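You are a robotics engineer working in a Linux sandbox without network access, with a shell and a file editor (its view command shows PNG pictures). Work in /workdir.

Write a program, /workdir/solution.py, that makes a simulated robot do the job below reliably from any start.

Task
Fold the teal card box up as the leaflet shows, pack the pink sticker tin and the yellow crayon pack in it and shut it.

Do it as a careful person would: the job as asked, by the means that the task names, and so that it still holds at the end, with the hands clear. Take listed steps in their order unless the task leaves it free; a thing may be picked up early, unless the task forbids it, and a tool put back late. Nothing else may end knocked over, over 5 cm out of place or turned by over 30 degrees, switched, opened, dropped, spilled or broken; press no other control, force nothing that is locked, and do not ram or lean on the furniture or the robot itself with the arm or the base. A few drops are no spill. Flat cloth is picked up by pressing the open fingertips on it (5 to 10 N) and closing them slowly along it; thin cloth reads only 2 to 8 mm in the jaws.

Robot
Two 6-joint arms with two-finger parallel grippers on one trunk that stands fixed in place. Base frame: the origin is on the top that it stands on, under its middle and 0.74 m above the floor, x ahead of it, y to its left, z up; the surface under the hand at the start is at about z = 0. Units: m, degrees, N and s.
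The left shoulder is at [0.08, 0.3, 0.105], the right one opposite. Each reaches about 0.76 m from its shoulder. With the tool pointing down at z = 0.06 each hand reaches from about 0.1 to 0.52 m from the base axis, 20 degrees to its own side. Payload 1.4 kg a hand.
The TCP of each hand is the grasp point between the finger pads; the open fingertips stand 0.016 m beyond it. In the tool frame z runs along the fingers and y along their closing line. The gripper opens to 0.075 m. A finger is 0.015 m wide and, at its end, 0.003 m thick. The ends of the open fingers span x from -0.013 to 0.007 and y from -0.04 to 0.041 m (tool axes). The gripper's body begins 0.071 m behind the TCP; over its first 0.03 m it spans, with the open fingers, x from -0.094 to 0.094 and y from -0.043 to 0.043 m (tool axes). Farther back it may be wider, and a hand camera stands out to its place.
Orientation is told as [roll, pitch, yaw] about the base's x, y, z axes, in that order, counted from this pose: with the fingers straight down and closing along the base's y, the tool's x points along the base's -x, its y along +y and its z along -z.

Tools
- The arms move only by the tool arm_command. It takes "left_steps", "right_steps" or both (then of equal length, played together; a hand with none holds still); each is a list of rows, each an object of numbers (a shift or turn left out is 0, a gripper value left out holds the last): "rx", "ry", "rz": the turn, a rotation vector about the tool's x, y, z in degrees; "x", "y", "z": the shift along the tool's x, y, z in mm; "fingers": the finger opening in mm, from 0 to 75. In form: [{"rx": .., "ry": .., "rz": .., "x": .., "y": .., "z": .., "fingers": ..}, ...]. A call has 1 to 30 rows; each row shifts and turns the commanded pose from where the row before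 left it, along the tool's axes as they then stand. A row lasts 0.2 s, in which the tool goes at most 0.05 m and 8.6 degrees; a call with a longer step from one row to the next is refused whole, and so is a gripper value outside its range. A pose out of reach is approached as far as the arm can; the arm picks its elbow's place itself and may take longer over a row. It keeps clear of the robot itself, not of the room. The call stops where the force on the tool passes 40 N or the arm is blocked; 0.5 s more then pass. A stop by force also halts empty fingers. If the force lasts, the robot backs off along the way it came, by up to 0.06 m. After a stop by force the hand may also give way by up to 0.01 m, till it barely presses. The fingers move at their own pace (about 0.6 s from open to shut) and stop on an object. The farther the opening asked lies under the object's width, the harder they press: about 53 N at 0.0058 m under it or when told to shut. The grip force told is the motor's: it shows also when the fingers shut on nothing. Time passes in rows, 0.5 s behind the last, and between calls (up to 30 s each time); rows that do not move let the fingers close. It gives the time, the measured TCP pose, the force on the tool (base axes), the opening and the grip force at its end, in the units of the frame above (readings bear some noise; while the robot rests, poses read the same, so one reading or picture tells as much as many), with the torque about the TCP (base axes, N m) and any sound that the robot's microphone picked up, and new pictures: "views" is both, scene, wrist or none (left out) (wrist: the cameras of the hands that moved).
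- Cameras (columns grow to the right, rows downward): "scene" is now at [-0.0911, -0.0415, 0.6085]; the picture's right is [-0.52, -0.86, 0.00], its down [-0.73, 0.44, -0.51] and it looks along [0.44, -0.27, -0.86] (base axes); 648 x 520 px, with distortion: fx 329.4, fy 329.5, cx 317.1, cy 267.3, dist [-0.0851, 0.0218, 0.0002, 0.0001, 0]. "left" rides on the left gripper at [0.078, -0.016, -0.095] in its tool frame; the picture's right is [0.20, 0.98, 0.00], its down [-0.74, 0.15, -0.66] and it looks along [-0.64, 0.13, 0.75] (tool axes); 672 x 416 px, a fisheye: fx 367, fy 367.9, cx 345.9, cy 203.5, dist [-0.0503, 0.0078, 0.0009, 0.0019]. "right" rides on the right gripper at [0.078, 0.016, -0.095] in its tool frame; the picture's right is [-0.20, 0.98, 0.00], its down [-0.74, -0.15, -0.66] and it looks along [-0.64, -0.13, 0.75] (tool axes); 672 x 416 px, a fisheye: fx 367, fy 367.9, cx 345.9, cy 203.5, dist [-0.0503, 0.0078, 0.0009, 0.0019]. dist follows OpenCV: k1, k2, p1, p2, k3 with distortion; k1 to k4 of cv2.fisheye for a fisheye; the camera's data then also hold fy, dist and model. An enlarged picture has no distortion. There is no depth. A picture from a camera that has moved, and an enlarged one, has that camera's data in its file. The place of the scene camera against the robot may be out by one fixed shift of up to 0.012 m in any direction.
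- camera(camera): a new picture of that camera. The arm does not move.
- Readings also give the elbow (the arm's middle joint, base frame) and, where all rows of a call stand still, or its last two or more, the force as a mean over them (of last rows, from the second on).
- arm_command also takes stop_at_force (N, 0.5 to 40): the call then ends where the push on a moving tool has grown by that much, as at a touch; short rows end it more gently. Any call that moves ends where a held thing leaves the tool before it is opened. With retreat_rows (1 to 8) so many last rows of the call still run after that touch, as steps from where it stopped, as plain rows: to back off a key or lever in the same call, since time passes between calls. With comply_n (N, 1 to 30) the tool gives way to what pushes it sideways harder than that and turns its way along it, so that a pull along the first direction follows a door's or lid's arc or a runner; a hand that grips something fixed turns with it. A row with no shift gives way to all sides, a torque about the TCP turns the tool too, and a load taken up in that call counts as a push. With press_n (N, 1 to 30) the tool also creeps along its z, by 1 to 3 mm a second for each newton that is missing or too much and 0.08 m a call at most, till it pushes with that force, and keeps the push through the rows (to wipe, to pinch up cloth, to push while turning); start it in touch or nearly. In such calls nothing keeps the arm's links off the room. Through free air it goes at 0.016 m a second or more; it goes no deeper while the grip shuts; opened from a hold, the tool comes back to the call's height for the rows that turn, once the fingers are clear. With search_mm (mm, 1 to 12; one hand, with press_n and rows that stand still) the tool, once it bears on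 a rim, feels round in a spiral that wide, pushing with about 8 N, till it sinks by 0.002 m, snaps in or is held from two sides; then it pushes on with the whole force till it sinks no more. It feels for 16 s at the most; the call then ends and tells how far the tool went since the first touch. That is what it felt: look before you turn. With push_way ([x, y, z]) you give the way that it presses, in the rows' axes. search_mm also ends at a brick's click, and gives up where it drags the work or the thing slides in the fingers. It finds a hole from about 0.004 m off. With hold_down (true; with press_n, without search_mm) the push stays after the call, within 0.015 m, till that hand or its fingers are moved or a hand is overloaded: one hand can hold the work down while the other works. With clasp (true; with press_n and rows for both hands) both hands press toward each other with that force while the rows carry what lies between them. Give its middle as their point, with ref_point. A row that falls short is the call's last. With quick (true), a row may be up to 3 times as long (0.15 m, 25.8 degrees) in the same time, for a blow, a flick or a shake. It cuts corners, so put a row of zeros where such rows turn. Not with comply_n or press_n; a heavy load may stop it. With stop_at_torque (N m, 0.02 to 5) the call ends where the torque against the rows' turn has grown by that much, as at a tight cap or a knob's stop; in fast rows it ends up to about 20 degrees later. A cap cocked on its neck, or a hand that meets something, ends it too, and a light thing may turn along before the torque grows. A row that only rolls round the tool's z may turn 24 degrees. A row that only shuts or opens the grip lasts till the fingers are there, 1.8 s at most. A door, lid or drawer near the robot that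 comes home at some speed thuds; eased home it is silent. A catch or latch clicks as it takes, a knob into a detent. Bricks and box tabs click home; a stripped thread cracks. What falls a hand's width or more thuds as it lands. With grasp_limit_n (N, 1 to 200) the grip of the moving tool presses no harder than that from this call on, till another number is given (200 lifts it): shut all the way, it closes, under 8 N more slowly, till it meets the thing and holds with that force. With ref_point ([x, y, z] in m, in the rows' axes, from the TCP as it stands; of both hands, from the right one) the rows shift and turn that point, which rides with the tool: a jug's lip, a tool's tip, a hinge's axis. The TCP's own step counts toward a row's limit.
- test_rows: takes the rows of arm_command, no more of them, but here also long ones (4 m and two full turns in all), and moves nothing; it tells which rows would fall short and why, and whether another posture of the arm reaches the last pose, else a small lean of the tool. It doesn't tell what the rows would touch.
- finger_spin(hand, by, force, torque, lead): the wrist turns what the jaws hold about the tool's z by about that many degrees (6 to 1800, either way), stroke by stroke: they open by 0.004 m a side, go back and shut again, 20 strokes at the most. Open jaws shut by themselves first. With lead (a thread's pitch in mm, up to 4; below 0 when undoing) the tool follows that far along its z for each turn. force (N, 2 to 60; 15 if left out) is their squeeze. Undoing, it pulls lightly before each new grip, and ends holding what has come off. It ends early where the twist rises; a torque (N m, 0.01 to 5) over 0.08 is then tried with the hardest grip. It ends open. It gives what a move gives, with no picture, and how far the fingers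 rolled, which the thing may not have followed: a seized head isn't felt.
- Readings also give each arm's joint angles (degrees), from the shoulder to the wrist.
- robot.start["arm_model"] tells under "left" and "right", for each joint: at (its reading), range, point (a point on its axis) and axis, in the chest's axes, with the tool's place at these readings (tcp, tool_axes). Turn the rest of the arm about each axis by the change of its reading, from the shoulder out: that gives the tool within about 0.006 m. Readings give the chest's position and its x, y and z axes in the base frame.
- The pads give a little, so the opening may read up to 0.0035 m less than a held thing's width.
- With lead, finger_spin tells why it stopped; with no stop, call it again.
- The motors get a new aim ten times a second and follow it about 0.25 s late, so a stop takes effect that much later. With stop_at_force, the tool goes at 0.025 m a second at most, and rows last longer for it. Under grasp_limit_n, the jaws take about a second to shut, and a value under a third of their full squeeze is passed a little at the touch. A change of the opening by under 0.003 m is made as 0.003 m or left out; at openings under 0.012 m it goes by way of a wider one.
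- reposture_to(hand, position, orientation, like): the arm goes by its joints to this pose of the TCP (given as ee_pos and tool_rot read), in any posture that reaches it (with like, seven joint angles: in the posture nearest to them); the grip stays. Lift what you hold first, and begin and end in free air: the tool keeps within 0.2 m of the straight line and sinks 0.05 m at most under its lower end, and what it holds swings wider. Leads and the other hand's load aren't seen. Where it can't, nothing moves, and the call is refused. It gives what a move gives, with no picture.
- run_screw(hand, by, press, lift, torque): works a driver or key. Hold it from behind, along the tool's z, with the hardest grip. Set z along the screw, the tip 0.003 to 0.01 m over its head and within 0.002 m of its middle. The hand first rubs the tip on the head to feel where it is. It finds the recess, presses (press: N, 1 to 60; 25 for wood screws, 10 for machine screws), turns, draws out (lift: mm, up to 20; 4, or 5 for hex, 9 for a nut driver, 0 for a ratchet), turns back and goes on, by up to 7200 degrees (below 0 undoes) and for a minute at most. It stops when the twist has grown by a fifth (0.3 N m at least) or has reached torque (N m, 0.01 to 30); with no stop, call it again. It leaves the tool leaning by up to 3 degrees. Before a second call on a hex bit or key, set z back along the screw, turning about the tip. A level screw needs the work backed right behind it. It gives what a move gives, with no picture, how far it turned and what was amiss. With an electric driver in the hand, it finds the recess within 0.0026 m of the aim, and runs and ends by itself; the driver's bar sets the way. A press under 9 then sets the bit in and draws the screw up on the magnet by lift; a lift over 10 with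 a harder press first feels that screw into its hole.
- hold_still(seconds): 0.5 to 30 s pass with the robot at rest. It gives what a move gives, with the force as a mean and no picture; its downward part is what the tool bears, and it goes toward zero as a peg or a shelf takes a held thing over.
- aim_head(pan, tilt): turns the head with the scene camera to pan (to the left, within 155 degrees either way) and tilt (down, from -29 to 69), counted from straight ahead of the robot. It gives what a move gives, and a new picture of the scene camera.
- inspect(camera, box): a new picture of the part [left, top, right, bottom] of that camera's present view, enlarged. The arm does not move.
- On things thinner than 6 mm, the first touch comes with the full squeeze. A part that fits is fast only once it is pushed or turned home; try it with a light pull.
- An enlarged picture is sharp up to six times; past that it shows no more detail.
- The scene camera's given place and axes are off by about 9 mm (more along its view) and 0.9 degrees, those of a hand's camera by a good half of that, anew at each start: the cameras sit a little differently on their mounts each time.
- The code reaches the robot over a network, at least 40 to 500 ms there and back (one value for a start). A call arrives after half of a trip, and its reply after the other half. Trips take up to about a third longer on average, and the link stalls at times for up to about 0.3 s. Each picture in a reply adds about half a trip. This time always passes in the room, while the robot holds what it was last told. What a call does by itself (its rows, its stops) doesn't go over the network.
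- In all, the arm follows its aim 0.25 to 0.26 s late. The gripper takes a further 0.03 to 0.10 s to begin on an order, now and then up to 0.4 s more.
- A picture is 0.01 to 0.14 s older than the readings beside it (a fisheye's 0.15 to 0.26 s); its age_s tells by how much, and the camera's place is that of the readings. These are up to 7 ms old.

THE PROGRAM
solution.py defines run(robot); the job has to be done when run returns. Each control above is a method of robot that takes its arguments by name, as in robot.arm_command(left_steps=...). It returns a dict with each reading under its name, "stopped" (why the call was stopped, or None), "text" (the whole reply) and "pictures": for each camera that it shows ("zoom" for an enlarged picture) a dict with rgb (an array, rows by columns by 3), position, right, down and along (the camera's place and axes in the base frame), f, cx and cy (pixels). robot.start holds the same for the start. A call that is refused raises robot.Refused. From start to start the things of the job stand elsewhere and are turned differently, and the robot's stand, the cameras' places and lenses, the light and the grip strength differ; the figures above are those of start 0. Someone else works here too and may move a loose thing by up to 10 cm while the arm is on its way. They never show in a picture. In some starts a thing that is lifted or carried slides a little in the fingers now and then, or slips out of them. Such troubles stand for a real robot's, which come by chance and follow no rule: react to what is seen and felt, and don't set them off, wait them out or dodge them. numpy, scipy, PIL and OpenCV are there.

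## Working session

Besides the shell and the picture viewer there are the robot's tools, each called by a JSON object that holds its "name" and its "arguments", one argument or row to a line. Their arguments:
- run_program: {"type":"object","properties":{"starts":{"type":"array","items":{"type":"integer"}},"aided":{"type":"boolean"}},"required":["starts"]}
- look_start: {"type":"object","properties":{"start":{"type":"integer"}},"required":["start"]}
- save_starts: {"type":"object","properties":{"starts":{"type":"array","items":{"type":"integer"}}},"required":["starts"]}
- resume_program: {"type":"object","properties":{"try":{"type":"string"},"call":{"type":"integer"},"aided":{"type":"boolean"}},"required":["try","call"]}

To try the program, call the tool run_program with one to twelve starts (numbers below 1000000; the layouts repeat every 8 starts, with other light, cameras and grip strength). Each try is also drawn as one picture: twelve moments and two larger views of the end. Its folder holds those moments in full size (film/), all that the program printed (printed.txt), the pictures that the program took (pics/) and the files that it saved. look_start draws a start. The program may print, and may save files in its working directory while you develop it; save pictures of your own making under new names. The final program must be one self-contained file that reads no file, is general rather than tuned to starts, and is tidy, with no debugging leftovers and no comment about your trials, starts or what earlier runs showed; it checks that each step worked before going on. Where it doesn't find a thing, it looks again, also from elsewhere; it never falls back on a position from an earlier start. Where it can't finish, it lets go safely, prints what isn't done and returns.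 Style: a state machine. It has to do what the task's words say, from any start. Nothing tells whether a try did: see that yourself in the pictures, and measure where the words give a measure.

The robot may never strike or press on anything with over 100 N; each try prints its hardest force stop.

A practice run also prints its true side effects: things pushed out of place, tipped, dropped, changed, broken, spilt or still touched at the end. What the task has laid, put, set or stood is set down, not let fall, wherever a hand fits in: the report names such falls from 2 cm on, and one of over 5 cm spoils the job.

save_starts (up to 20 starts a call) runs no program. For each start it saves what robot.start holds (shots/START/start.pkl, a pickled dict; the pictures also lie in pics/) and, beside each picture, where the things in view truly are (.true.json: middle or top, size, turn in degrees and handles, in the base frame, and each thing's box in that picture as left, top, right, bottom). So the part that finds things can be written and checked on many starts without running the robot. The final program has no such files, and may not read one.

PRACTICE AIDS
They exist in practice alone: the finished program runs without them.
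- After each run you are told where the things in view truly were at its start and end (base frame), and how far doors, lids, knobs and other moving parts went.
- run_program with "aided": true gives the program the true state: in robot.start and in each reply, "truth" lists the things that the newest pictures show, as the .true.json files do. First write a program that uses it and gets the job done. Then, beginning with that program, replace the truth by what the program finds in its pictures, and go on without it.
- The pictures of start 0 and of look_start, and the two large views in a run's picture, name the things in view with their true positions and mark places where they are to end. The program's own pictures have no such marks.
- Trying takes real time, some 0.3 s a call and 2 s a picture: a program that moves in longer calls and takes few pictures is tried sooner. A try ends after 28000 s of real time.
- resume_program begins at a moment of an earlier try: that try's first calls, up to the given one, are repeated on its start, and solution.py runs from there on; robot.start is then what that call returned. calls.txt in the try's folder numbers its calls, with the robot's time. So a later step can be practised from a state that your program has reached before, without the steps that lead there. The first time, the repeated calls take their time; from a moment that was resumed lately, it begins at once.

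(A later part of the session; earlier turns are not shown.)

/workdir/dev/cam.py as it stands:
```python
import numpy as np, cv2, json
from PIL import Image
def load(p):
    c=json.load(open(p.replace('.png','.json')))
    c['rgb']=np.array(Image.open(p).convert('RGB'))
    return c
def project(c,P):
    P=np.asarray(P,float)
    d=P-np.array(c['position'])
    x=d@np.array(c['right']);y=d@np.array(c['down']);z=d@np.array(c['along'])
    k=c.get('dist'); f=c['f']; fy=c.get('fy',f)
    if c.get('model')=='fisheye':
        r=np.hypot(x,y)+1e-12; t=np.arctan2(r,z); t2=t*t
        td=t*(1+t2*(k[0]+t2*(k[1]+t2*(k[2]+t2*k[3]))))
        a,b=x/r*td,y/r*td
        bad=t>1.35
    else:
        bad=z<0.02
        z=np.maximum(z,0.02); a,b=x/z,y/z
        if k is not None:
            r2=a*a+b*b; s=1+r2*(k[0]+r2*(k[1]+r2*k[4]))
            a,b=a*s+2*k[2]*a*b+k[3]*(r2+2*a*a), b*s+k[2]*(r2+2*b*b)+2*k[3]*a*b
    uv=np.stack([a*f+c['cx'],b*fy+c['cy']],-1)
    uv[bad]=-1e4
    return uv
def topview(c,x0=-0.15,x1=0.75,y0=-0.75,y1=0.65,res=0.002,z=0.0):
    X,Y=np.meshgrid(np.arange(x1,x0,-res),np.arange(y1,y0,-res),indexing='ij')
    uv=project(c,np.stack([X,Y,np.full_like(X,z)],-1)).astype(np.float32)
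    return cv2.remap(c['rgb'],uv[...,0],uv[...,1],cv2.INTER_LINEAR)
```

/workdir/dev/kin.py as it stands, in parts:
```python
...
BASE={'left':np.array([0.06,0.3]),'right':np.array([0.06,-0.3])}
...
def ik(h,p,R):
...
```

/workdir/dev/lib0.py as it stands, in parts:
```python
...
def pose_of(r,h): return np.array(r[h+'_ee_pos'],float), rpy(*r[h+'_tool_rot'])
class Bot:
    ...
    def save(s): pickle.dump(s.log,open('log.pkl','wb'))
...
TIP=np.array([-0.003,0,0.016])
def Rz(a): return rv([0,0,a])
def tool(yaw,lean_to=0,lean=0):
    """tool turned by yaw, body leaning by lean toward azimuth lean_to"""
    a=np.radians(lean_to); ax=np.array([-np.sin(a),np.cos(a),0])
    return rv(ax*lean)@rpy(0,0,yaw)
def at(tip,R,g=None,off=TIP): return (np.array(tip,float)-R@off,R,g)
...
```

```bash
cd /workdir; cat > dev/vis0.py <<'E'
import numpy as np, cv2
from scipy.spatial.transform import Rotation as Rot
from cam import *
HALF=np.array([[0,-204],[32.2,-204],[34.2,-207],[65.6,-207],[67.2,-204],[85,-204],[87.7,-141.4],[92,-141.4],[93.8,-139.2],[136.5,-139.2],[146.3,-119],[146.3,-79.7],[148.2,-79.5],[148.2,79.5],[146.3,79.6],[146.3,118.7],[136.3,138.8],[93.9,138.8],[90.4,140.7],[86.8,141.1],[86.9,146.6],[96.2,148.8],[106.2,155.6],[115.9,166.9],[125.9,182.6],[135.8,201.9],[135.8,267.6],[87,287.1],[86.8,294.4],[81.3,294.8],[70,343.7],[0,343.7]])/1000
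OUT=np.vstack([HALF,(HALF*[-1,1])[::-1]])
def samples(poly,step=0.004):
    P=[];N=[]
    for a,b in zip(poly,np.roll(poly,-1,0)):
        L=np.linalg.norm(b-a)
        if L<0.006: continue
        n=max(1,int(L/step)); t=(np.arange(n)+.5)/n; d=(b-a)/L
        P.append(a+np.outer(t,b-a)); N.append(np.tile([d[1],-d[0]],(n,1)))
    return np.vstack(P),np.vstack(N)
def teal(rgb):
    f=cv2.GaussianBlur(rgb.astype(np.float32),(0,0),0.8)
    m=(f[...,1]+f[...,2])/2
    return (m-f[...,0])/(m+f[...,0]+12), f.mean(2)
def moved(c,x):
    R=Rot.from_rotvec(x[:3]).as_matrix(); d=dict(c)
    for k in('right','down','along'): d[k]=R@np.array(c[k])
    d['position']=np.array(c['position'])+x[3:6]
    return d
def bil(im,uv): 
    return cv2.remap(im,uv[...,0].astype(np.float32),uv[...,1].astype(np.float32),cv2.INTER_LINEAR,borderMode=cv2.BORDER_CONSTANT,borderValue=float('nan'))
def fitcam(c,box,x=None,sig=(0.07,0.02),spans=(50,35,25,16,10,7,5,4,3)):
    T,Bn=teal(c['rgb']); p,n=samples(OUT); a=np.radians(box[2]); R=np.array([[np.cos(a),-np.sin(a)],[np.sin(a),np.cos(a)]])
    P=np.c_[p@R.T+box[:2],np.full(len(p),0.003)]; N=np.c_[n@R.T,np.zeros(len(p))]
    x=np.zeros(6) if x is None else x.copy(); W0=np.r_[[1/sig[0]]*3,[1/sig[1]]*3]
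    lit=np.nanmedian(Bn[(T<0.05)&(Bn>np.percentile(Bn,60))])
    gm=((Bn<0.48*lit)&(T<0.12)).astype(np.uint8); gm=cv2.morphologyEx(gm,cv2.MORPH_OPEN,np.ones((9,9))); gm=cv2.dilate(gm,np.ones((7,7))).astype(np.float32)
    for s in spans:
        cc=moved(c,x); uv=project(cc,P); tn=project(cc,P+0.001*np.cross([0,0,1],N))-uv
        nn=np.stack([tn[:,1],-tn[:,0]],1); nn/=np.linalg.norm(nn,axis=1,keepdims=True)+1e-9
        nn*=np.sign(((project(cc,P+0.001*N)-uv)*nn).sum(1))[:,None]
        t=np.arange(-s-2,s+2.1,0.5); q=uv[:,None]+nn[:,None]*t[None,:,None]
        v=bil(T,q); g=bil(gm,q)
        hit=(v[:,:-1]>0.17)&(v[:,1:]<=0.17)&(g[:,1:]<0.5)
        pos=t[:-1]+0.5*(v[:,:-1]-0.17)/(v[:,:-1]-v[:,1:]+1e-9)
        d=np.where(hit,np.abs(pos),1e9); k=d.argmin(1); ok=d.min(1)<s; e=pos[np.arange(len(k)),k]
        tgt=uv+nn*e[:,None]
        for it in range(4):
            f=lambda x:((project(moved(c,x),P[ok])-tgt[ok])*nn[ok]).sum(1)
            r=f(x); J=np.stack([(f(x+np.eye(6)[i]*1e-5)-r)/1e-5 for i in range(6)],1)
            w=1/(1+(r/(0.25*s))**2)/(max(s*0.5,2))**2
            x=x-np.linalg.solve((J.T*w)@J+np.diag(W0**2),(J.T*w)@r+W0**2*x)
    r=f(x); C=np.linalg.inv((J.T*w)@J+np.diag(W0**2))
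    return x,int((np.abs(r)<1.5).sum()),float(np.median(np.abs(r))),C,project(moved(c,x),P)
E
cat > /tmp/a.py <<'E'
import sys,glob,pickle; sys.path.insert(0,'dev')
from vis0 import *; from lib0 import *
L=pickle.load(open('runs/010_start6/log.pkl','rb'))
fs=sorted(f for f in glob.glob('runs/010_start6/pics/*.png') if ('left' in f or 'right' in f) and '000_' not in f)
box=np.array([0.214,-0.122,0.6]); ims=[]; out=[]
R_=[r for r in L if 'left_ee_pos' in r]
for f in fs:
    h='left' if 'left' in f else 'right'; c=load(f)
    def cp(r):
        p,R=pose_of(r,h); return p+R@np.array([0.078,-0.016 if h=='left' else 0.016,-0.095])
    r=min(R_,key=lambda r:np.linalg.norm(cp(r)-c['position']))
    best=None
    for k in range(7):
        x0=np.zeros(6)
        if k: x0[(k-1)//2]=0.06*(-1)**k
        o=fitcam(c,box,x0)
        if best is None or o[1]>best[1]: best=o
    x,n,med,C,uv=best
    p,R=pose_of(r,h); tip=p+R@TIP; cc=moved(c,x); Rr=Rot.from_rotvec(x[:3]).as_matrix()
    dt=cc['position']+Rr@(tip-np.array(c['position']))-tip
    print(f[-13:-4],n,round(med,2),'rot',np.degrees(x[:3]).round(1),'tool',np.degrees(R.T@x[:3]).round(1),'dtip',(dt*1000).round(1),(R.T@dt*1000).round(1),np.round(np.delete(r[h+'_joint angles'],2)).astype(int))
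    out.append((h,r,x,C,c['position'],n))
    im=c['rgb'].copy()
    for u in uv:
        if abs(u).max()<2000: cv2.circle(im,tuple(np.round(u).astype(int).tolist()),1,(255,0,0),-1)
    ims.append(cv2.resize(im,None,fx=.5,fy=.5,interpolation=cv2.INTER_AREA))
pickle.dump(out,open('/tmp/cal.pkl','wb'))
Image.fromarray(np.vstack([np.hstack(ims[k*4:k*4+4]) for k in range(7)])).save('/tmp/m0.png')
E
time python3 /tmp/a.py 2>&1 | grep -v Warn
```

```text
013_right 155 0.17 rot [-2.6 -1.   2.3] tool [ 2.5 -0.9 -2.5] dtip [-6.6 -4.5 -0.2] [ 5.1 -6.  -1.3] [ 27   3 114  55  73  45]
015_right 181 0.14 rot [-2.9 -1.7  1.5] tool [ 2.  -1.3 -2.8] dtip [-1.4 -3.8 -0.8] [ 2.7 -3.2  0.1] [ 72 -19 128  62 123  53]
017_right 201 0.19 rot [-2.7 -1.8  1. ] tool [ 2.2  0.5 -2.6] dtip [ -0.5 -10.3  -1.6] [ 8.6 -5.8 -0.9] [ 61 -33 139  47 112   4]
020_right 193 0.26 rot [-3.1 -1.9  1.3] tool [ 2.2 -1.5 -2.9] dtip [ 0.6 -3.3 -4.6] [-0.3 -4.9  2.9] [ 60 -30 141  39  95  71]
022_right 119 0.14 rot [-2.4 -0.9  1.2] tool [ 1.7  0.6 -2.1] dtip [-2.3 -8.8 -0.1] [ 7.7 -4.7 -1.2] [ 56 -14 123  54 110   7]
025_right 187 0.18 rot [-1.7 -1.4  2. ] tool [ 0.9  2.1 -1.8] dtip [  4.6 -11.3  -2.9] [11.7 -4.4 -0.4] [ 38 -14 121  76  74 -55]
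027_right 224 0.16 rot [-1.6 -0.7  2.6] tool [ 0.8  1.7 -2.5] dtip [  3.  -10.7  -0.9] [ 9.5 -5.8 -1. ] [ 35 -15 124  71  80 -39]
029_right 125 0.12 rot [-2.8 -0.8  1.4] tool [ 2.3 -0.5 -2.2] dtip [-5.3 -3.  -3.5] [ 4.4 -5.4  0.3] [ 26 -11 130  35  71  47]
032_right 157 0.15 rot [-2.4 -1.6  1.6] tool [ 2.7 -0.9 -1.7] dtip [-4.  -4.2 -2.1] [ 4.8 -3.5  1.6] [50 28 77 70 84 38]
034_right 130 0.22 rot [-2.5 -0.1  2.2] tool [ 2.2 -0.4 -2.5] dtip [-5.1 -2.9  1.3] [ 5.  -3.  -1.5] [ 32   0 109  69 100  30]
036_right 123 0.11 rot [-2.6 -0.4  2.3] tool [ 2.1 -1.8 -2.2] dtip [ 0.  -3.6 -0.4] [-1.1 -3.2  1.3] [ 38   8 107  73 102  58]
039_right 199 0.16 rot [-2.  -2.1  1.4] tool [ 2.1  1.2 -2.1] dtip [ 6.3 -9.4 -3.6] [ 8.1 -8.4  2.4] [ 69  -2 117  50  94  -5]
041_right 169 0.17 rot [-2.6 -0.7  2.1] tool [ 2.4  0.4 -2.4] dtip [-2.7 -5.  -0. ] [ 4.5 -3.4 -0.5] [49 17 89 68 94 24]
043_right 111 0.1 rot [-1.9 -0.   3.3] tool [ 1.5 -1.8 -3. ] dtip [-3.4 -0.8  2.1] [ 3.  -2.3 -1.6] [ 41  27  88  82 111  54]
/048_left 180 0.12 rot [ 3.6  3.1 -0.1] tool [-1.7  4.4  0.7] dtip [-4.6 18.5  3.9] [11.5 14.5 -6.2] [ 48  -4 114  59  96  20]
/051_left 157 0.18 rot [ 5.2  1.1 -0.1] tool [-4.4  3.   0.5] dtip [ 4.6 23.1 -1.8] [ 3.6 22.8 -5. ] [ 68  11 105  43  90  47]
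/053_left 61 0.12 rot [ 2.9  0.4 -0.4] tool [-0.4  2.4  1.7] dtip [-0.8 18.6  6.3] [19.1  4.6  0. ] [ 62  19  96  70 122 -16]
/056_left 165 0.2 rot [ 4.6  1.7 -1. ] tool [-2.1  4.5  0.8] dtip [-0.6 20.7  7.4] [14.5 13.9 -8.9] [53 23 91 63 86  9]
/058_left 207 0.17 rot [4.3 1.9 0.8] tool [ 1.1  4.7 -0.4] dtip [ 3.3 21.1  7.2] [20.2  7.6 -6.6] [ 57   6 110  62  95 -23]
/060_left 187 0.25 rot [3.7 1.1 0.4] tool [ 0.8  3.4 -1.8] dtip [ 2.3 23.5  4.1] [ 21.   -0.3 -11.6] [ 45  33  75  72  64 -45]
/063_left 197 0.14 rot [ 4.4  2.7 -0.7] tool [-2.5  4.3  1.5] dtip [-3.8 17.5 -7.9] [11.7 15.7 -0.9] [ 52 -17 132  33  98  29]
/065_left 165 0.21 rot [3.3 1.9 0. ] tool [-2.1  3.1  0.8] dtip [-0.3 13.9  7.6] [ 6.3 13.7 -5.1] [ 56  -4 115  73 102  29]
/067_left 191 0.3 rot [ 4.1  1.1 -0.1] tool [-2.1  3.7 -0.6] dtip [ 3.4 21.6 10.1] [ 14.   16.9 -10. ] [56 28 87 72 83 11]
/070_left 172 0.17 rot [4.1 1.1 0.1] tool [ 1.6  3.8 -0.9] dtip [ 5.7 22.4  7.8] [22.6  1.2 -9.1] [ 56  33  75  77  81 -42]
/072_left 203 0.2 rot [ 4.6  2.5 -1. ] tool [-1.7  4.9  1.3] dtip [-1.6 20.   0. ] [12.9 14.6 -4.4] [ 54  -8 127  44  92  16]
/074_left 137 0.12 rot [ 2.8  2.6 -0.8] tool [-1.9  3.2  1.1] dtip [-3.3 10.8  9.7] [ 7.1 10.4 -7.9] [45 25 83 79 95 27]
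/077_left 150 0.15 rot [4.7 1.2 0.4] tool [-2.   3.8 -2.3] dtip [ 8.4 24.3 -0.7] [ 13.5  17.6 -13.1] [60 17 98 49 61 10]
/079_left 182 0.28 rot [4.5 1.1 0.4] tool [-0.3  4.6 -0.4] dtip [ 6.  23.1  5.4] [19.9 12.5 -7.2] [ 67  13 103  59  89  -6]
real	0m9.130s
user	0m8.712s
sys	0m0.482s
```

View /tmp/m0.png

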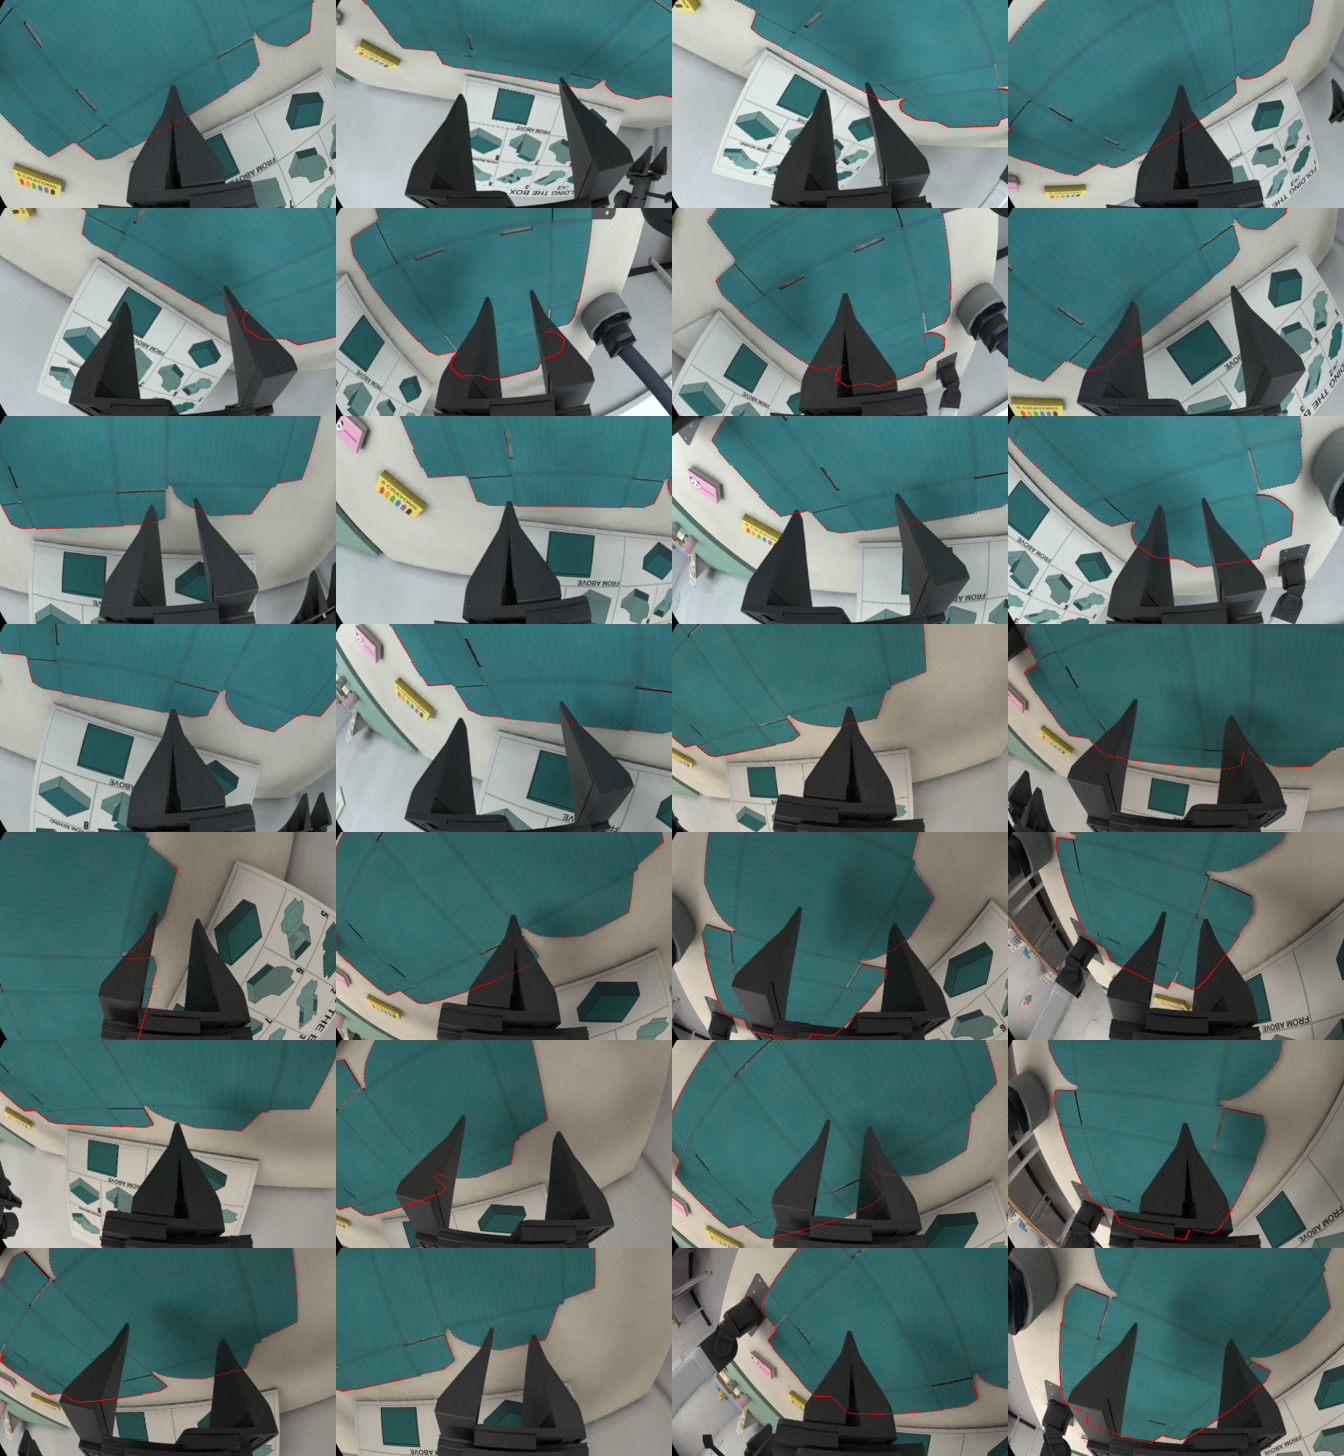

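```bash
cd /workdir; cat >> dev/kin.py <<'E'
from scipy.spatial.transform import Rotation as Rot
def axes(h,p,R):
    q,m,(S,E,K,W,n)=ik(h,p,R)
    d=W[:2]-BASE[h]; d/=np.linalg.norm(d); et=np.array([-d[1],d[0],0])
    pts=np.array([[*BASE[h],0.06],S,E,K,W,W]); ax=np.array([[0,0,1.],et,et,et,n,R[:,2]])
    return q,pts,ax
def grav(h,p,R):
    q,pts,ax=axes(h,p,R); S,E,K,W=pts[1:5]
    ms=[(1.47,(S+E)/2,1),(0.98,(E+K)/2,2),(0.47,(K+W)/2,3),(0.40,W+0.04*pts[4]*0+ax[4]*0.0,4),(0.75,W+R[:,2]*0.075+R[:,0]*0.008,5)]
    return np.array([sum(ax[j]@np.cross(c-pts[j],[0,0,-9.81*m]) for m,c,k in ms if k>=j) for j in range(6)])
E
cat > /tmp/b.py <<'E'
import sys,glob,pickle; sys.path.insert(0,'dev')
from lib0 import *; from kin import *
from scipy.optimize import least_squares
np.set_printoptions(precision=2)
D=pickle.load(open('/tmp/cal.pkl','rb'))
for h in ('right','left'):
  S=[d for d in D if d[0]==h]
  pre=[]
  for _,r,x,C,cp,n in S:
      p,R=pose_of(r,h); q,pts,ax=axes(h,p,R); pre.append((p,R,q,pts,ax,grav(h,p,R),x,C,np.array(cp)))
  for name,use in (('off+cam',[0,1]),('+sag',[0,1,2]),('+box',[0,1,2,3]),('+backlash',[0,1,2,3,4]),('+gain',[0,1,2,3,5]),('+base',[0,1,2,3,6])):
    sg=[np.full(6,0.05),np.r_[[0.008]*3,[0.004]*3],np.full(6,0.01),np.array([1e-4,1e-4,0.003,0.001,0.001,3e-4]),np.full(6,0.01),np.full(6,0.02),np.r_[[0.02]*3,[0.005]*3]]
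    sg=np.concatenate([s if i in use else s*1e-4 for i,s in enumerate(sg)])
    def pred(th,p,R,q,pts,ax,g,cp):
        dq=th[:6]+th[12:18]*g+th[24:30]*np.tanh(g/0.1)+th[30:36]*np.radians(q-[50,0,110,60,90,0])
        Rt=np.eye(3);t=np.zeros(3)
        for j in range(5,-1,-1):
            A=Rot.from_rotvec(ax[j]*dq[j]).as_matrix(); Rt=A@Rt; t=A@(t-pts[j])+pts[j]
        for o,k in ((pts[0],36),(np.array([0.214,-0.122,0]),18)):
            A=Rot.from_rotvec(th[k:k+3]).as_matrix(); Rt=A@Rt; t=A@(t-o)+o+th[k+3:k+6]
        Rc=Rt@Rot.from_rotvec(R@th[6:9]).as_matrix(); pc=Rt@(cp+R@th[9:12])+t
        return np.r_[Rot.from_matrix(Rc).as_rotvec(),pc-cp]
    def res(z,raw=False):
        th=z*sg; o=[]
        for p,R,q,pts,ax,g,x,C,cp in pre:
            e=pred(th,p,R,q,pts,ax,g,cp)-x
            if raw: o.append(np.r_[np.degrees(e[:3]),1000*(e[3:]+np.cross(e[:3],p+R@TIP-cp))])
            else: o.append(np.linalg.solve(np.linalg.cholesky(C*0.25+np.diag([0.002**2]*3+[0.0007**2]*3)),e))
        return np.array(o) if raw else np.r_[np.concatenate(o),z]
    s=least_squares(res,np.zeros(42)); th=s.x*sg
    print(h,name,'cost',round(s.cost,1),'rms',res(s.x,True).std(0))
    print('    off',np.degrees(th[:6]),'cam',np.degrees(th[6:9]),th[9:12]*1000, *[np.degrees(th[6*k:6*k+6]) for k in use[2:] if k!=3])
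E
python3 /tmp/b.py
```

```text
right off+cam cost 160.7 rms [0.28 0.29 0.32 1.75 1.07 1.56]
    off [ 0.27  0.7  -0.1   0.26  1.92 -1.97] cam [ 0.33 -0.14 -0.09] [ 6.11  1.66 -2.06]
right +sag cost 137.2 rms [0.23 0.25 0.33 1.72 1.08 1.4 ]
    off [ 0.33  0.82 -1.54  0.83  1.95 -1.92] cam [ 0.31 -0.23 -0.08] [6.77 1.48 0.56] [-0.   -0.02  0.16  0.36  0.62  0.55]
right +box cost 123.0 rms [0.21 0.25 0.34 1.59 1.06 1.28]
    off [ 0.37  0.25  0.23  0.72  1.93 -1.77] cam [ 0.3  -0.28 -0.07] [ 6.98  1.61 -0.46] [ 0.    0.   -0.05  0.58  0.73  0.56]
right +backlash cost 111.5 rms [0.2  0.23 0.32 1.47 1.13 1.3 ]
    off [ 0.34  0.41  0.59  0.66  1.95 -1.77] cam [ 0.24 -0.35 -0.07] [ 6.97  1.66 -1.07] [-0.   -0.01 -0.11  0.18  0.27  0.11] [0.   0.02 0.02 0.18 0.05 1.04]
right +gain cost 110.4 rms [0.21 0.24 0.29 1.42 1.2  1.33]
    off [ 0.3   0.37 -0.3   0.6   1.96 -1.77] cam [ 0.24 -0.33 -0.07] [ 6.84  1.67 -1.  ] [0.   0.   0.05 0.33 0.28 0.31] [-0.59 -0.37 -0.3  -0.32  0.36  0.16]
right +base cost 109.8 rms [0.19 0.24 0.36 1.51 1.26 1.05]
    off [ 0.53 -0.12  1.87  1.23  1.62 -1.58] cam [ 0.24 -0.32 -0.05] [ 6.82  1.19 -1.73] [-0.    0.02 -0.37  0.77  0.85  0.56] [-0.14 -0.4   0.09  0.31  0.09 -0.19]
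left off+cam cost 477.9 rms [0.76 0.58 0.65 1.4  2.73 1.98]
    off [ 1.52  0.82  0.05  2.93 -0.81  1.5 ] cam [-0.14  0.8   0.08] [ 1.02  0.12 -9.64]
left +sag cost 386.9 rms [0.55 0.58 0.64 1.39 2.83 1.57]
    off [ 1.55  0.82 -4.32  4.35 -1.07  1.54] cam [0.21 0.65 0.08] [ 2.25 -0.39 -3.69] [-0.    0.01  0.56  0.87  2.43 -0.12]
left +box cost 293.6 rms [0.4  0.5  0.6  1.34 1.77 0.81]
    off [ 1.34  0.14 -1.73  4.12 -0.65  0.55] cam [-0.2   0.43  0.08] [ 3.92 -2.2  -4.36] [0.   0.02 0.26 1.   2.81 0.06]
left +backlash cost 253.4 rms [0.33 0.47 0.58 1.6  1.57 0.83]
    off [ 1.29  0.4  -2.    4.62 -0.61  0.52] cam [-0.2   0.24  0.07] [ 3.92 -1.99 -2.86] [ 0.   -0.    0.25  0.16  0.04  0.01] [-0.    0.02 -0.08  0.36  0.86  0.11]
left +gain cost 184.7 rms [0.35 0.52 0.46 0.87 1.29 0.97]
    off [ 1.11  0.28 -1.8   4.1  -0.73  0.56] cam [-0.08  0.49  0.05] [ 3.74 -1.05 -5.07] [-0.    0.03  0.27 -1.14  0.12 -0.03] [ 1.58 -1.16 -0.97 -3.21  1.7   0.84]
left +base cost 241.9 rms [0.38 0.51 0.55 1.38 1.46 0.74]
    off [ 0.39 -0.38 -0.49  4.81  0.42  0.33] cam [-0.23  0.35  0.08] [ 4.47 -2.16 -5.2 ] [-0.    0.03 -0.01  1.08  2.62 -0.09] [ 0.59 -0.91  0.06  0.79  0.08 -0.24]
```

```bash
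cd /workdir; cat > dev/kin2.py <<'E'
import numpy as np, math
from scipy.spatial.transform import Rotation as Rot
BASE={'left':np.array([0.06,0.3]),'right':np.array([0.06,-0.3])}
L1,L2,L3,LZ,LX,SH_R,SH_Z,BEND=0.264,0.2522,0.0739,0.1665,0.0441,0.02,0.105,math.radians(13.76)
LIM=np.radians([[-148,148],[-88,118],[2,175],[-88,88],[-88,88],[-118,118]])
UP=np.array([0,0,1.])
def cr(a,b): return np.array([a[1]*b[2]-a[2]*b[1],a[2]*b[0]-a[0]*b[2],a[0]*b[1]-a[1]*b[0]])
def ik(h,p,R):
    W=np.asarray(p)-R[:,2]*LZ-R[:,0]*LX
    d=W[:2]-BASE[h]; az=math.atan2(d[1],d[0]); r=math.hypot(*d)
    er=np.array([math.cos(az),math.sin(az),0]); et=np.array([-er[1],er[0],0])
    z=R[:,2]; s=math.atan2(z@er,z[2])%(2*math.pi)
    j5=math.asin(max(-1,min(1,z@et)))
    n=er*math.cos(s)-UP*math.sin(s)
    j6=math.atan2(R[:,0]@cr(z,n),R[:,0]@n)
    qr=r-SH_R-L3*math.sin(s); qz=W[2]-SH_Z-L3*math.cos(s)
    c=(qr*qr+qz*qz-L1*L1-L2*L2)/(2*L1*L2)
    e=math.acos(max(-1,min(1,c)))
    j2=math.atan2(qr,qz)-math.atan2(L2*math.sin(e),L1+L2*math.cos(e))
    q=np.array([az,j2,e+BEND,s-j2-e-BEND,j5,j6])
    return q,math.degrees(min((q-LIM[:,0]).min(),(LIM[:,1]-q).min(),e-0.26))-500*max(0,abs(c)-1)
def fk(h,q):
    er=np.array([math.cos(q[0]),math.sin(q[0]),0]); et=np.array([-er[1],er[0],0])
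    d=lambda a: er*math.sin(a)+UP*math.cos(a)
    s=q[1]+q[2]+q[3]
    S=np.array([*BASE[h],SH_Z])+er*SH_R; E=S+L1*d(q[1]); K=E+L2*d(q[1]+q[2]-BEND); W=K+L3*d(s)
    n=d(s+math.pi/2); z=d(s)*math.cos(q[4])+et*math.sin(q[4])
    x=n*math.cos(q[5])+cr(z,n)*math.sin(q[5])
    R=np.stack([x,cr(z,x),z],1)
    return W+z*LZ+x*LX,R,np.array([[*BASE[h],0.06],S,E,K,W,W]),np.array([UP,et,et,et,cr(d(s),et),z])
E
cat > /tmp/a.py <<'E'
import sys,glob,pickle; sys.path.insert(0,'dev')
from cam import *; from lib0 import *; from kin2 import *
import kin
L=pickle.load(open('runs/003_start6/log.pkl','rb'))
p,R=pose_of(L[-1],'left'); q,m=ik('left',p,R); p2,R2,pts,ax=fk('left',q); print(p2-p,abs(R2-R).max(), ax[4], kin.axes('left',p,R)[2][4])
off=np.radians([1.52,0.82,0.05,2.93,0.81,1.5])
S=[r for r in L if 'left_ee_pos' in r]
res=0.0005; ims=[]
for f,t,pl,o in (('024',21.4,0,0),('027',23.3,0,0.0375),('030',27.2,1,0),('033',29.1,1,0)):
    c=load(f'runs/003_start6/pics/{f}_zoom.png'); r=min(S,key=lambda r:abs(r['time_s']-t))
    p,R,_,_=fk('left',ik('left',*pose_of(r,'left'))[0]+off)
    Z,A=np.meshgrid(np.arange(-0.24,0.04,res),np.arange(0.13,-0.13,-res))
    print(f,R.T@(p-c['position'])/np.linalg.norm(p-c['position']))
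    P=p+Z[...,None]*R[:,2]+A[...,None]*R[:,pl]
    if pl==0: P=P+o*R[:,1]*(-1 if R[2,1]>0 else 1)
    uv=project(c,P).astype(np.float32); im=cv2.remap(c['rgb'],uv[...,0],uv[...,1],cv2.INTER_LINEAR)
    im=(255*(im/255.)**0.6).astype(np.uint8)
    for z in np.arange(-0.24,0.04,0.02):
        for a in np.arange(-0.12,0.121,0.02): cv2.circle(im,(int(round((z+0.24)/res)),int(round((0.13-a)/res))),1+2*(abs(z)+abs(a)<1e-6),(255,0,0),-1)
    ims.append(im)
Image.fromarray(np.vstack([np.hstack(ims[:2]),np.hstack(ims[2:])])).save('/tmp/m0.png')
E
python3 /tmp/a.py
```

```text
Traceback (most recent call last):
  File "/tmp/a.py", line 5, in <module>
    p,R=pose_of(L[-1],'left'); q,m=ik('left',p,R); p2,R2,pts,ax=fk('left',q); print(p2-p,abs(R2-R).max(), ax[4], kin.axes('left',p,R)[2][4])
        ~~~~~~~^^^^^^^^^^^^^^
  File "/workdir/dev/lib0.py", line 8, in pose_of
    def pose_of(r,h): return np.array(r[h+'_ee_pos'],float), rpy(*r[h+'_tool_rot'])
                                      ~^^^^^^^^^^^^^
KeyError: 'left_ee_pos'
```

View /tmp/m0.png

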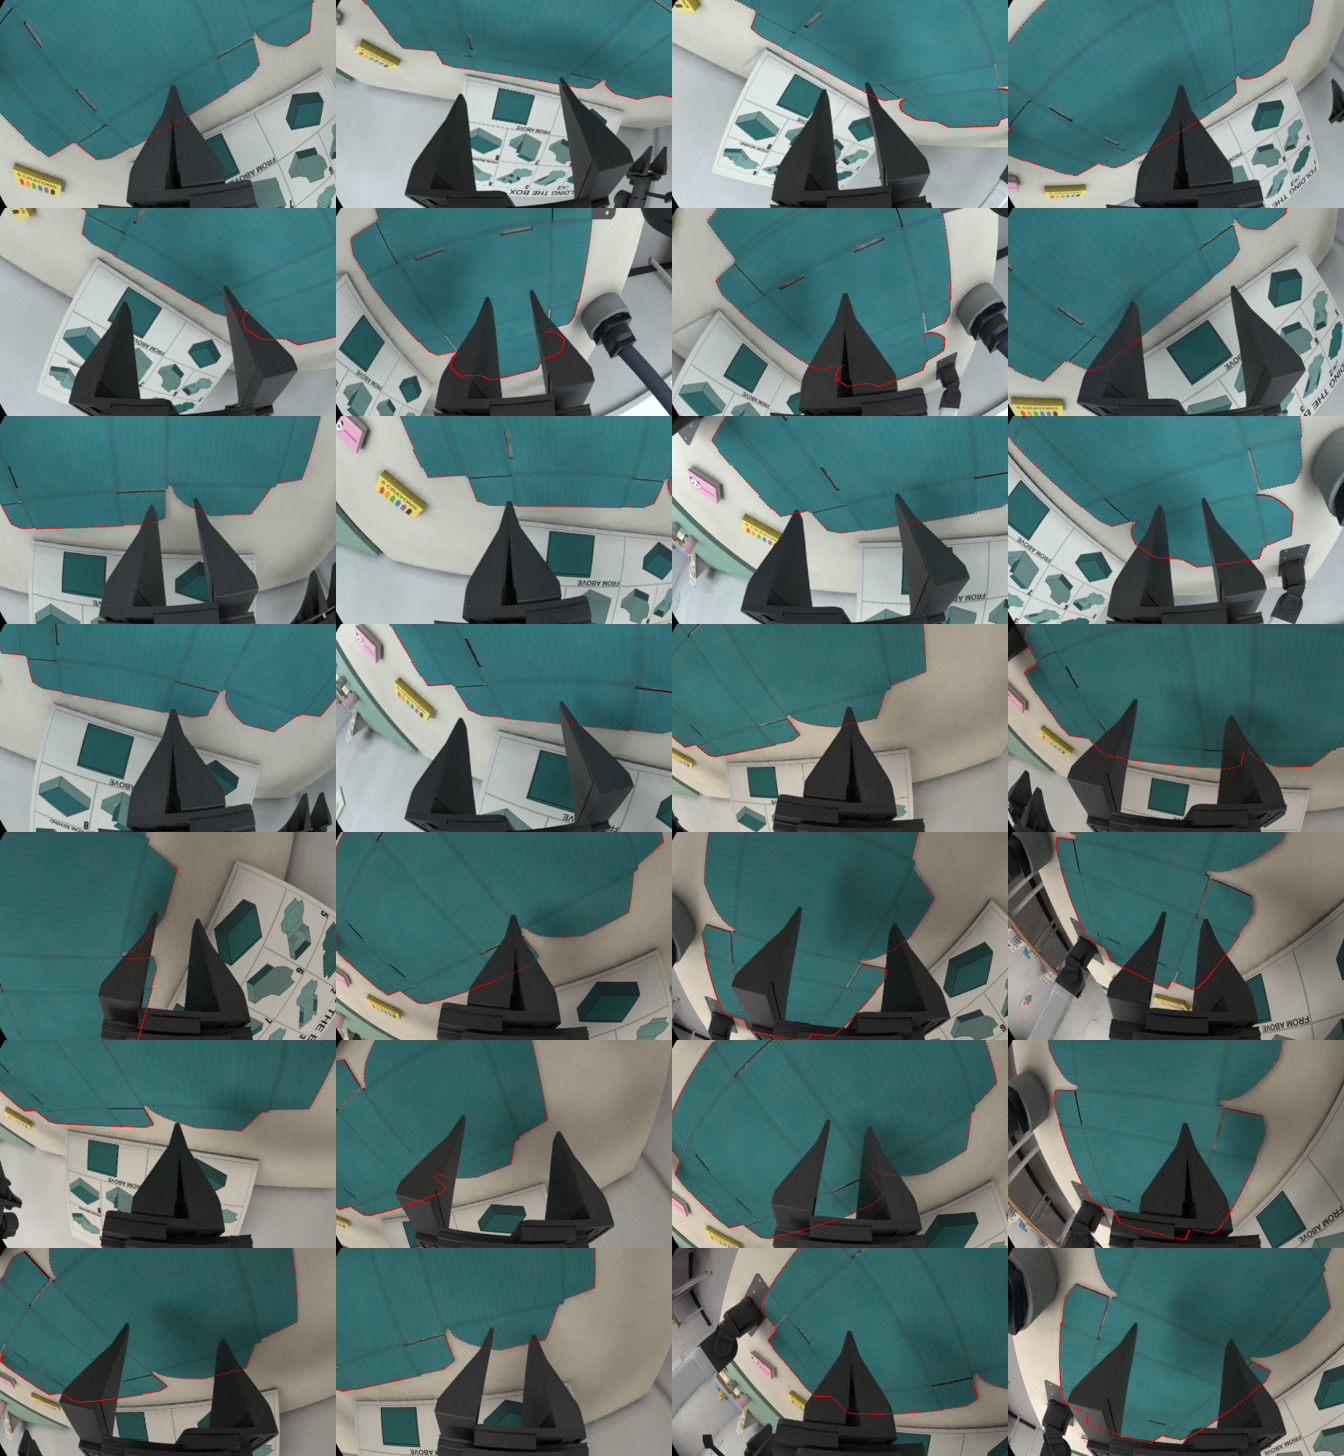

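```bash
cd /workdir; sed -i "s/^L=pickle.load(open('runs\/003_start6\/log.pkl','rb'))/L=[r for r in pickle.load(open('runs\/003_start6\/log.pkl','rb')) if 'left_ee_pos' in r]/" /tmp/a.py; rm /tmp/m0.png; python3 /tmp/a.py
```

```text
[ 0. -0. -0.] 5.169475958410885e-16 [-0.0042  0.0025  1.    ] [ 0.0042 -0.0025 -1.    ]
024 [-0.5992  0.7997  0.039 ]
027 [-0.6058  0.7949  0.033 ]
030 [0.7962 0.6041 0.0339]
033 [0.8006 0.5981 0.0352]
```

View /tmp/m0.png

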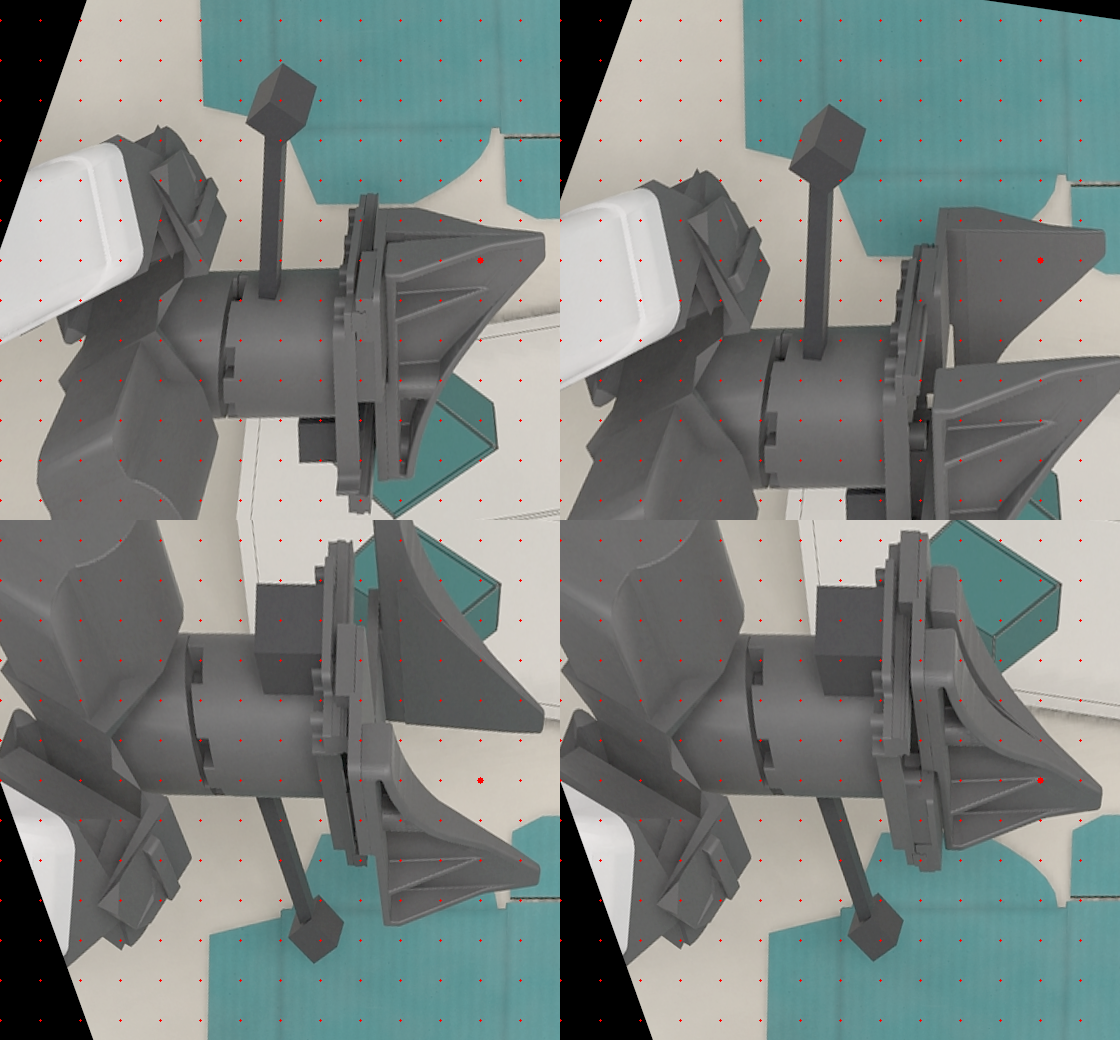

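```bash
cd /workdir; cat > /tmp/a.py <<'E'
import sys,glob,pickle; sys.path.insert(0,'dev')
from cam import *; from lib0 import *
from scipy.optimize import least_squares
np.set_printoptions(precision=1)
tiles=[];acc={'left':[],'right':[]}
for s in range(16):
    d=pickle.load(open(f'shots/{s}/start.pkl','rb')); row=[]
    for h in ('left','right'):
        c=d['pictures'][h]; p,R=pose_of(d,h)
        for sg in(-1,1):
            uv=project(c,(p+R@[0.003,sg*0.039,0.016])[None])[0]; x,y=np.round(uv).astype(int)
            t=cv2.resize(c['rgb'][y-25:y+35,x-30:x+30],None,fx=2,fy=2); cv2.circle(t,(60,50),2,(255,0,0),-1); row.append(t)
        if s<2: print(h,R.T@(np.array(c['position'])-p)*1000,(R.T@np.array([c['right'],c['down'],c['along']]).T).T.round(3).tolist(),c['f'],c['cx'],c['cy'],c['dist'])
    tiles.append(np.hstack(row))
Image.fromarray(np.hstack([np.vstack(tiles[:8]),np.vstack(tiles[8:])])).save('/tmp/m0.png')
E
python3 /tmp/a.py
```

```text
left [ 77.9 -15.6 -94.1] [[0.203, 0.979, 0.0], [-0.738, 0.153, -0.657], [-0.643, 0.133, 0.754]] 367.0 345.9 203.5 [-0.1  0.   0.   0. ]
right [ 78.   15.4 -94.9] [[-0.203, 0.979, 0.0], [-0.739, -0.153, -0.656], [-0.642, -0.134, 0.755]] 367.0 345.9 203.5 [-0.1  0.   0.   0. ]
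left [ 78.4 -16.1 -94.5] [[0.202, 0.979, 0.0], [-0.739, 0.153, -0.656], [-0.642, 0.133, 0.755]] 367.0 345.9 203.5 [-0.1  0.   0.   0. ]
right [ 77.6  16.1 -94.8] [[-0.204, 0.979, 0.001], [-0.739, -0.153, -0.656], [-0.642, -0.134, 0.755]] 367.0 345.9 203.5 [-0.1  0.   0.   0. ]
```

View /tmp/m0.png

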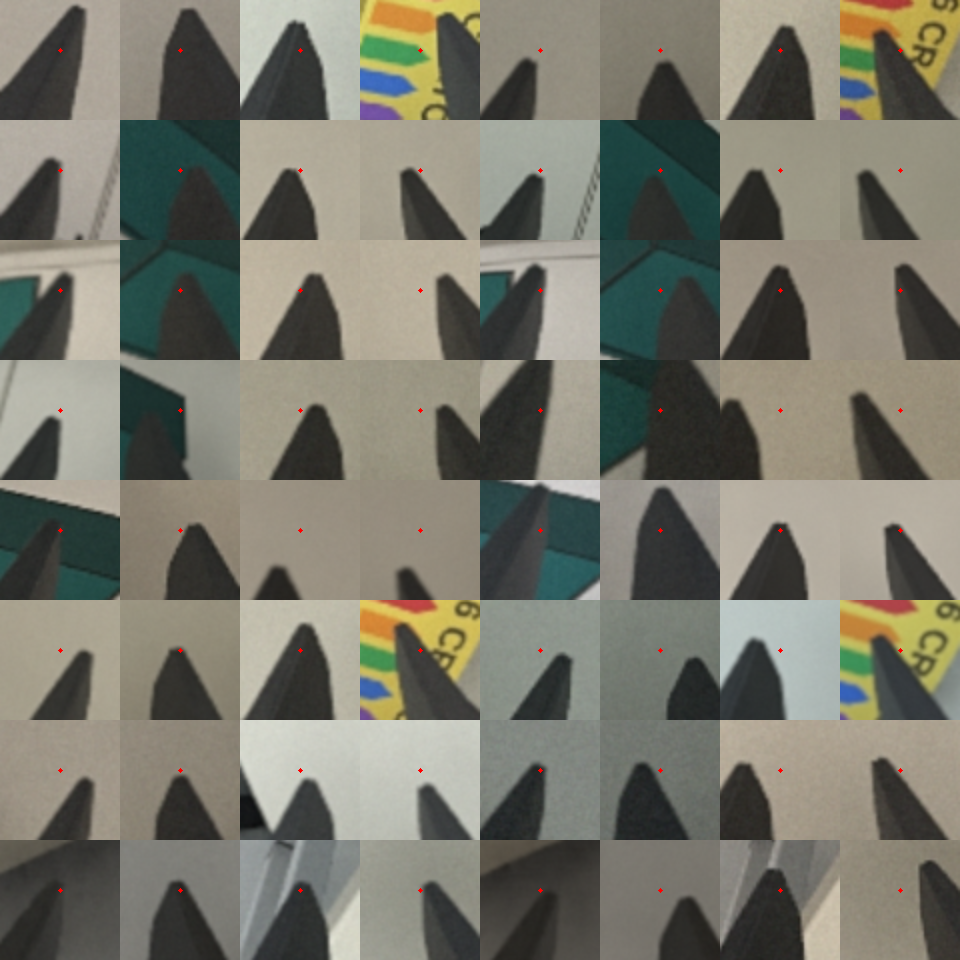

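```bash
cd /workdir; cat > /tmp/a.py <<'E'
import sys,glob,pickle; sys.path.insert(0,'dev')
from lib0 import *; from kin2 import *
np.set_printoptions(precision=2)
L=[r for r in pickle.load(open('runs/005_start6/log.pkl','rb')) if 'left_ee_pos' in r]
RR=tool(90,0,25); h='right'
B=lambda u,v,z: np.array([0.193,-0.129,0])+Rz(1)@[u,v,z]
for t,u in ((22.4,0.158),(23.4,0.152),(24.3,.146),(25.2,.141)):
    r=min(L,key=lambda r:abs(r['time_s']-t)); p,R=pose_of(r,h); q=ik(h,p,R)[0]
    w=at(B(u,-0.02,0.0003),RR); qc=ik(h,w[0],w[1])[0]
    _,_,pts,ax=fk(h,q); F=np.array(r[h+'_ft_force']);T=np.array(r[h+'_ft_torque'])
    tau=np.array([a@(np.cross(p-o,F)+T) for o,a in zip(pts,ax)])
    print(np.degrees(q-qc),tau,tau/(q-qc),T)
for run in ('008','009'):
  L=[r for r in pickle.load(open(f'runs/{run}_start6/log.pkl','rb')) if 'left_ee_pos' in r]
  for r in L[-7:]:
    p,R=pose_of(r,h); q=ik(h,p,R)[0];_,_,pts,ax=fk(h,q); F=np.array(r[h+'_ft_force']);T=np.array(r[h+'_ft_torque'])
    print(run,np.degrees(q),np.array([a@(np.cross(p-o,F)+T) for o,a in zip(pts,ax)]))
E
python3 /tmp/a.py
```

```text
[ 0.   -0.06 -0.24 -0.03 -0.73 -0.36] [ 0.01 -1.77 -1.85 -0.49 -0.   -0.08] [ 634.29 1754.9   440.33 1050.91    0.11   12.17] [ 0.03  0.04 -0.02]
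[-0.05 -0.28 -0.37 -0.87 -1.29 -0.63] [-0.81 -2.89 -2.89 -0.66 -0.46 -0.14] [930.09 596.99 450.73  43.44  20.47  12.8 ] [ 0.03  0.05 -0.03]
[-0.14 -0.3  -0.66 -1.59 -1.94 -1.03] [-0.9  -3.98 -3.81 -0.81 -0.53 -0.11] [371.65 766.09 328.85  29.03  15.74   5.99] [ 0.06 -0.04 -0.09]
[-0.11 -0.57 -0.57 -2.53 -2.63 -1.19] [-1.22 -5.   -4.72 -0.93 -0.73 -0.19] [622.35 499.65 475.45  21.14  15.96   9.07] [ 0.13 -0.04 -0.07]
008 [ 30.14  22.31 103.55  64.98   6.27 -61.69] [-0.45 -1.32 -1.96 -0.81 -0.38 -0.13]
008 [ 30.15  22.26 103.29  65.65   6.24 -61.68] [-0.48  0.12 -0.62 -0.72 -0.38 -0.15]
008 [ 30.13  21.89 103.11  68.09   7.39 -61.43] [-0.25  0.27  0.35  0.08 -0.16 -0.05]
008 [ 30.15  21.59 102.88  68.83   7.43 -61.32] [-0.05  0.26 -0.04 -0.26 -0.09 -0.05]
008 [ 30.19  21.35 102.49  69.41   7.52 -61.3 ] [-0.24  0.37  0.39  0.03 -0.13  0.  ]
008 [ 30.29  20.92 102.33  69.98   7.57 -61.11] [-0.08  0.01 -0.   -0.02 -0.1  -0.02]
008 [ 30.52  20.27 102.62  70.26   7.68 -60.99] [-0.15  0.34  0.3  -0.03 -0.12 -0.  ]
009 [ 27.69  31.06  89.2   85.38  12.67 -65.85] [ 0.15  0.34  0.02 -0.33  0.06 -0.07]
009 [ 26.68  31.73  89.05  79.2    9.9  -65.74] [-0.11  0.36  1.15  0.83  0.02  0.14]
009 [ 26.64  32.41  90.58  76.97   9.92 -65.69] [ 0.34 -1.34 -0.99  0.13  0.2   0.06]
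009 [ 28.55  27.03  97.74  71.32   8.17 -64.44] [-1.08 -1.36 -2.4  -1.21 -0.77 -0.21]
009 [ 28.79  26.3   98.59  70.52   7.75 -64.27] [-1.21 -1.26 -2.24 -1.11 -0.82 -0.22]
009 [ 28.86  25.26  98.28  71.56   7.69 -64.29] [-1.47 -0.06 -1.16 -1.13 -0.91 -0.22]
009 [ 29.05  24.48  97.39  73.16   7.59 -64.16] [-1.37  0.06 -1.15 -1.22 -0.9  -0.23]
```

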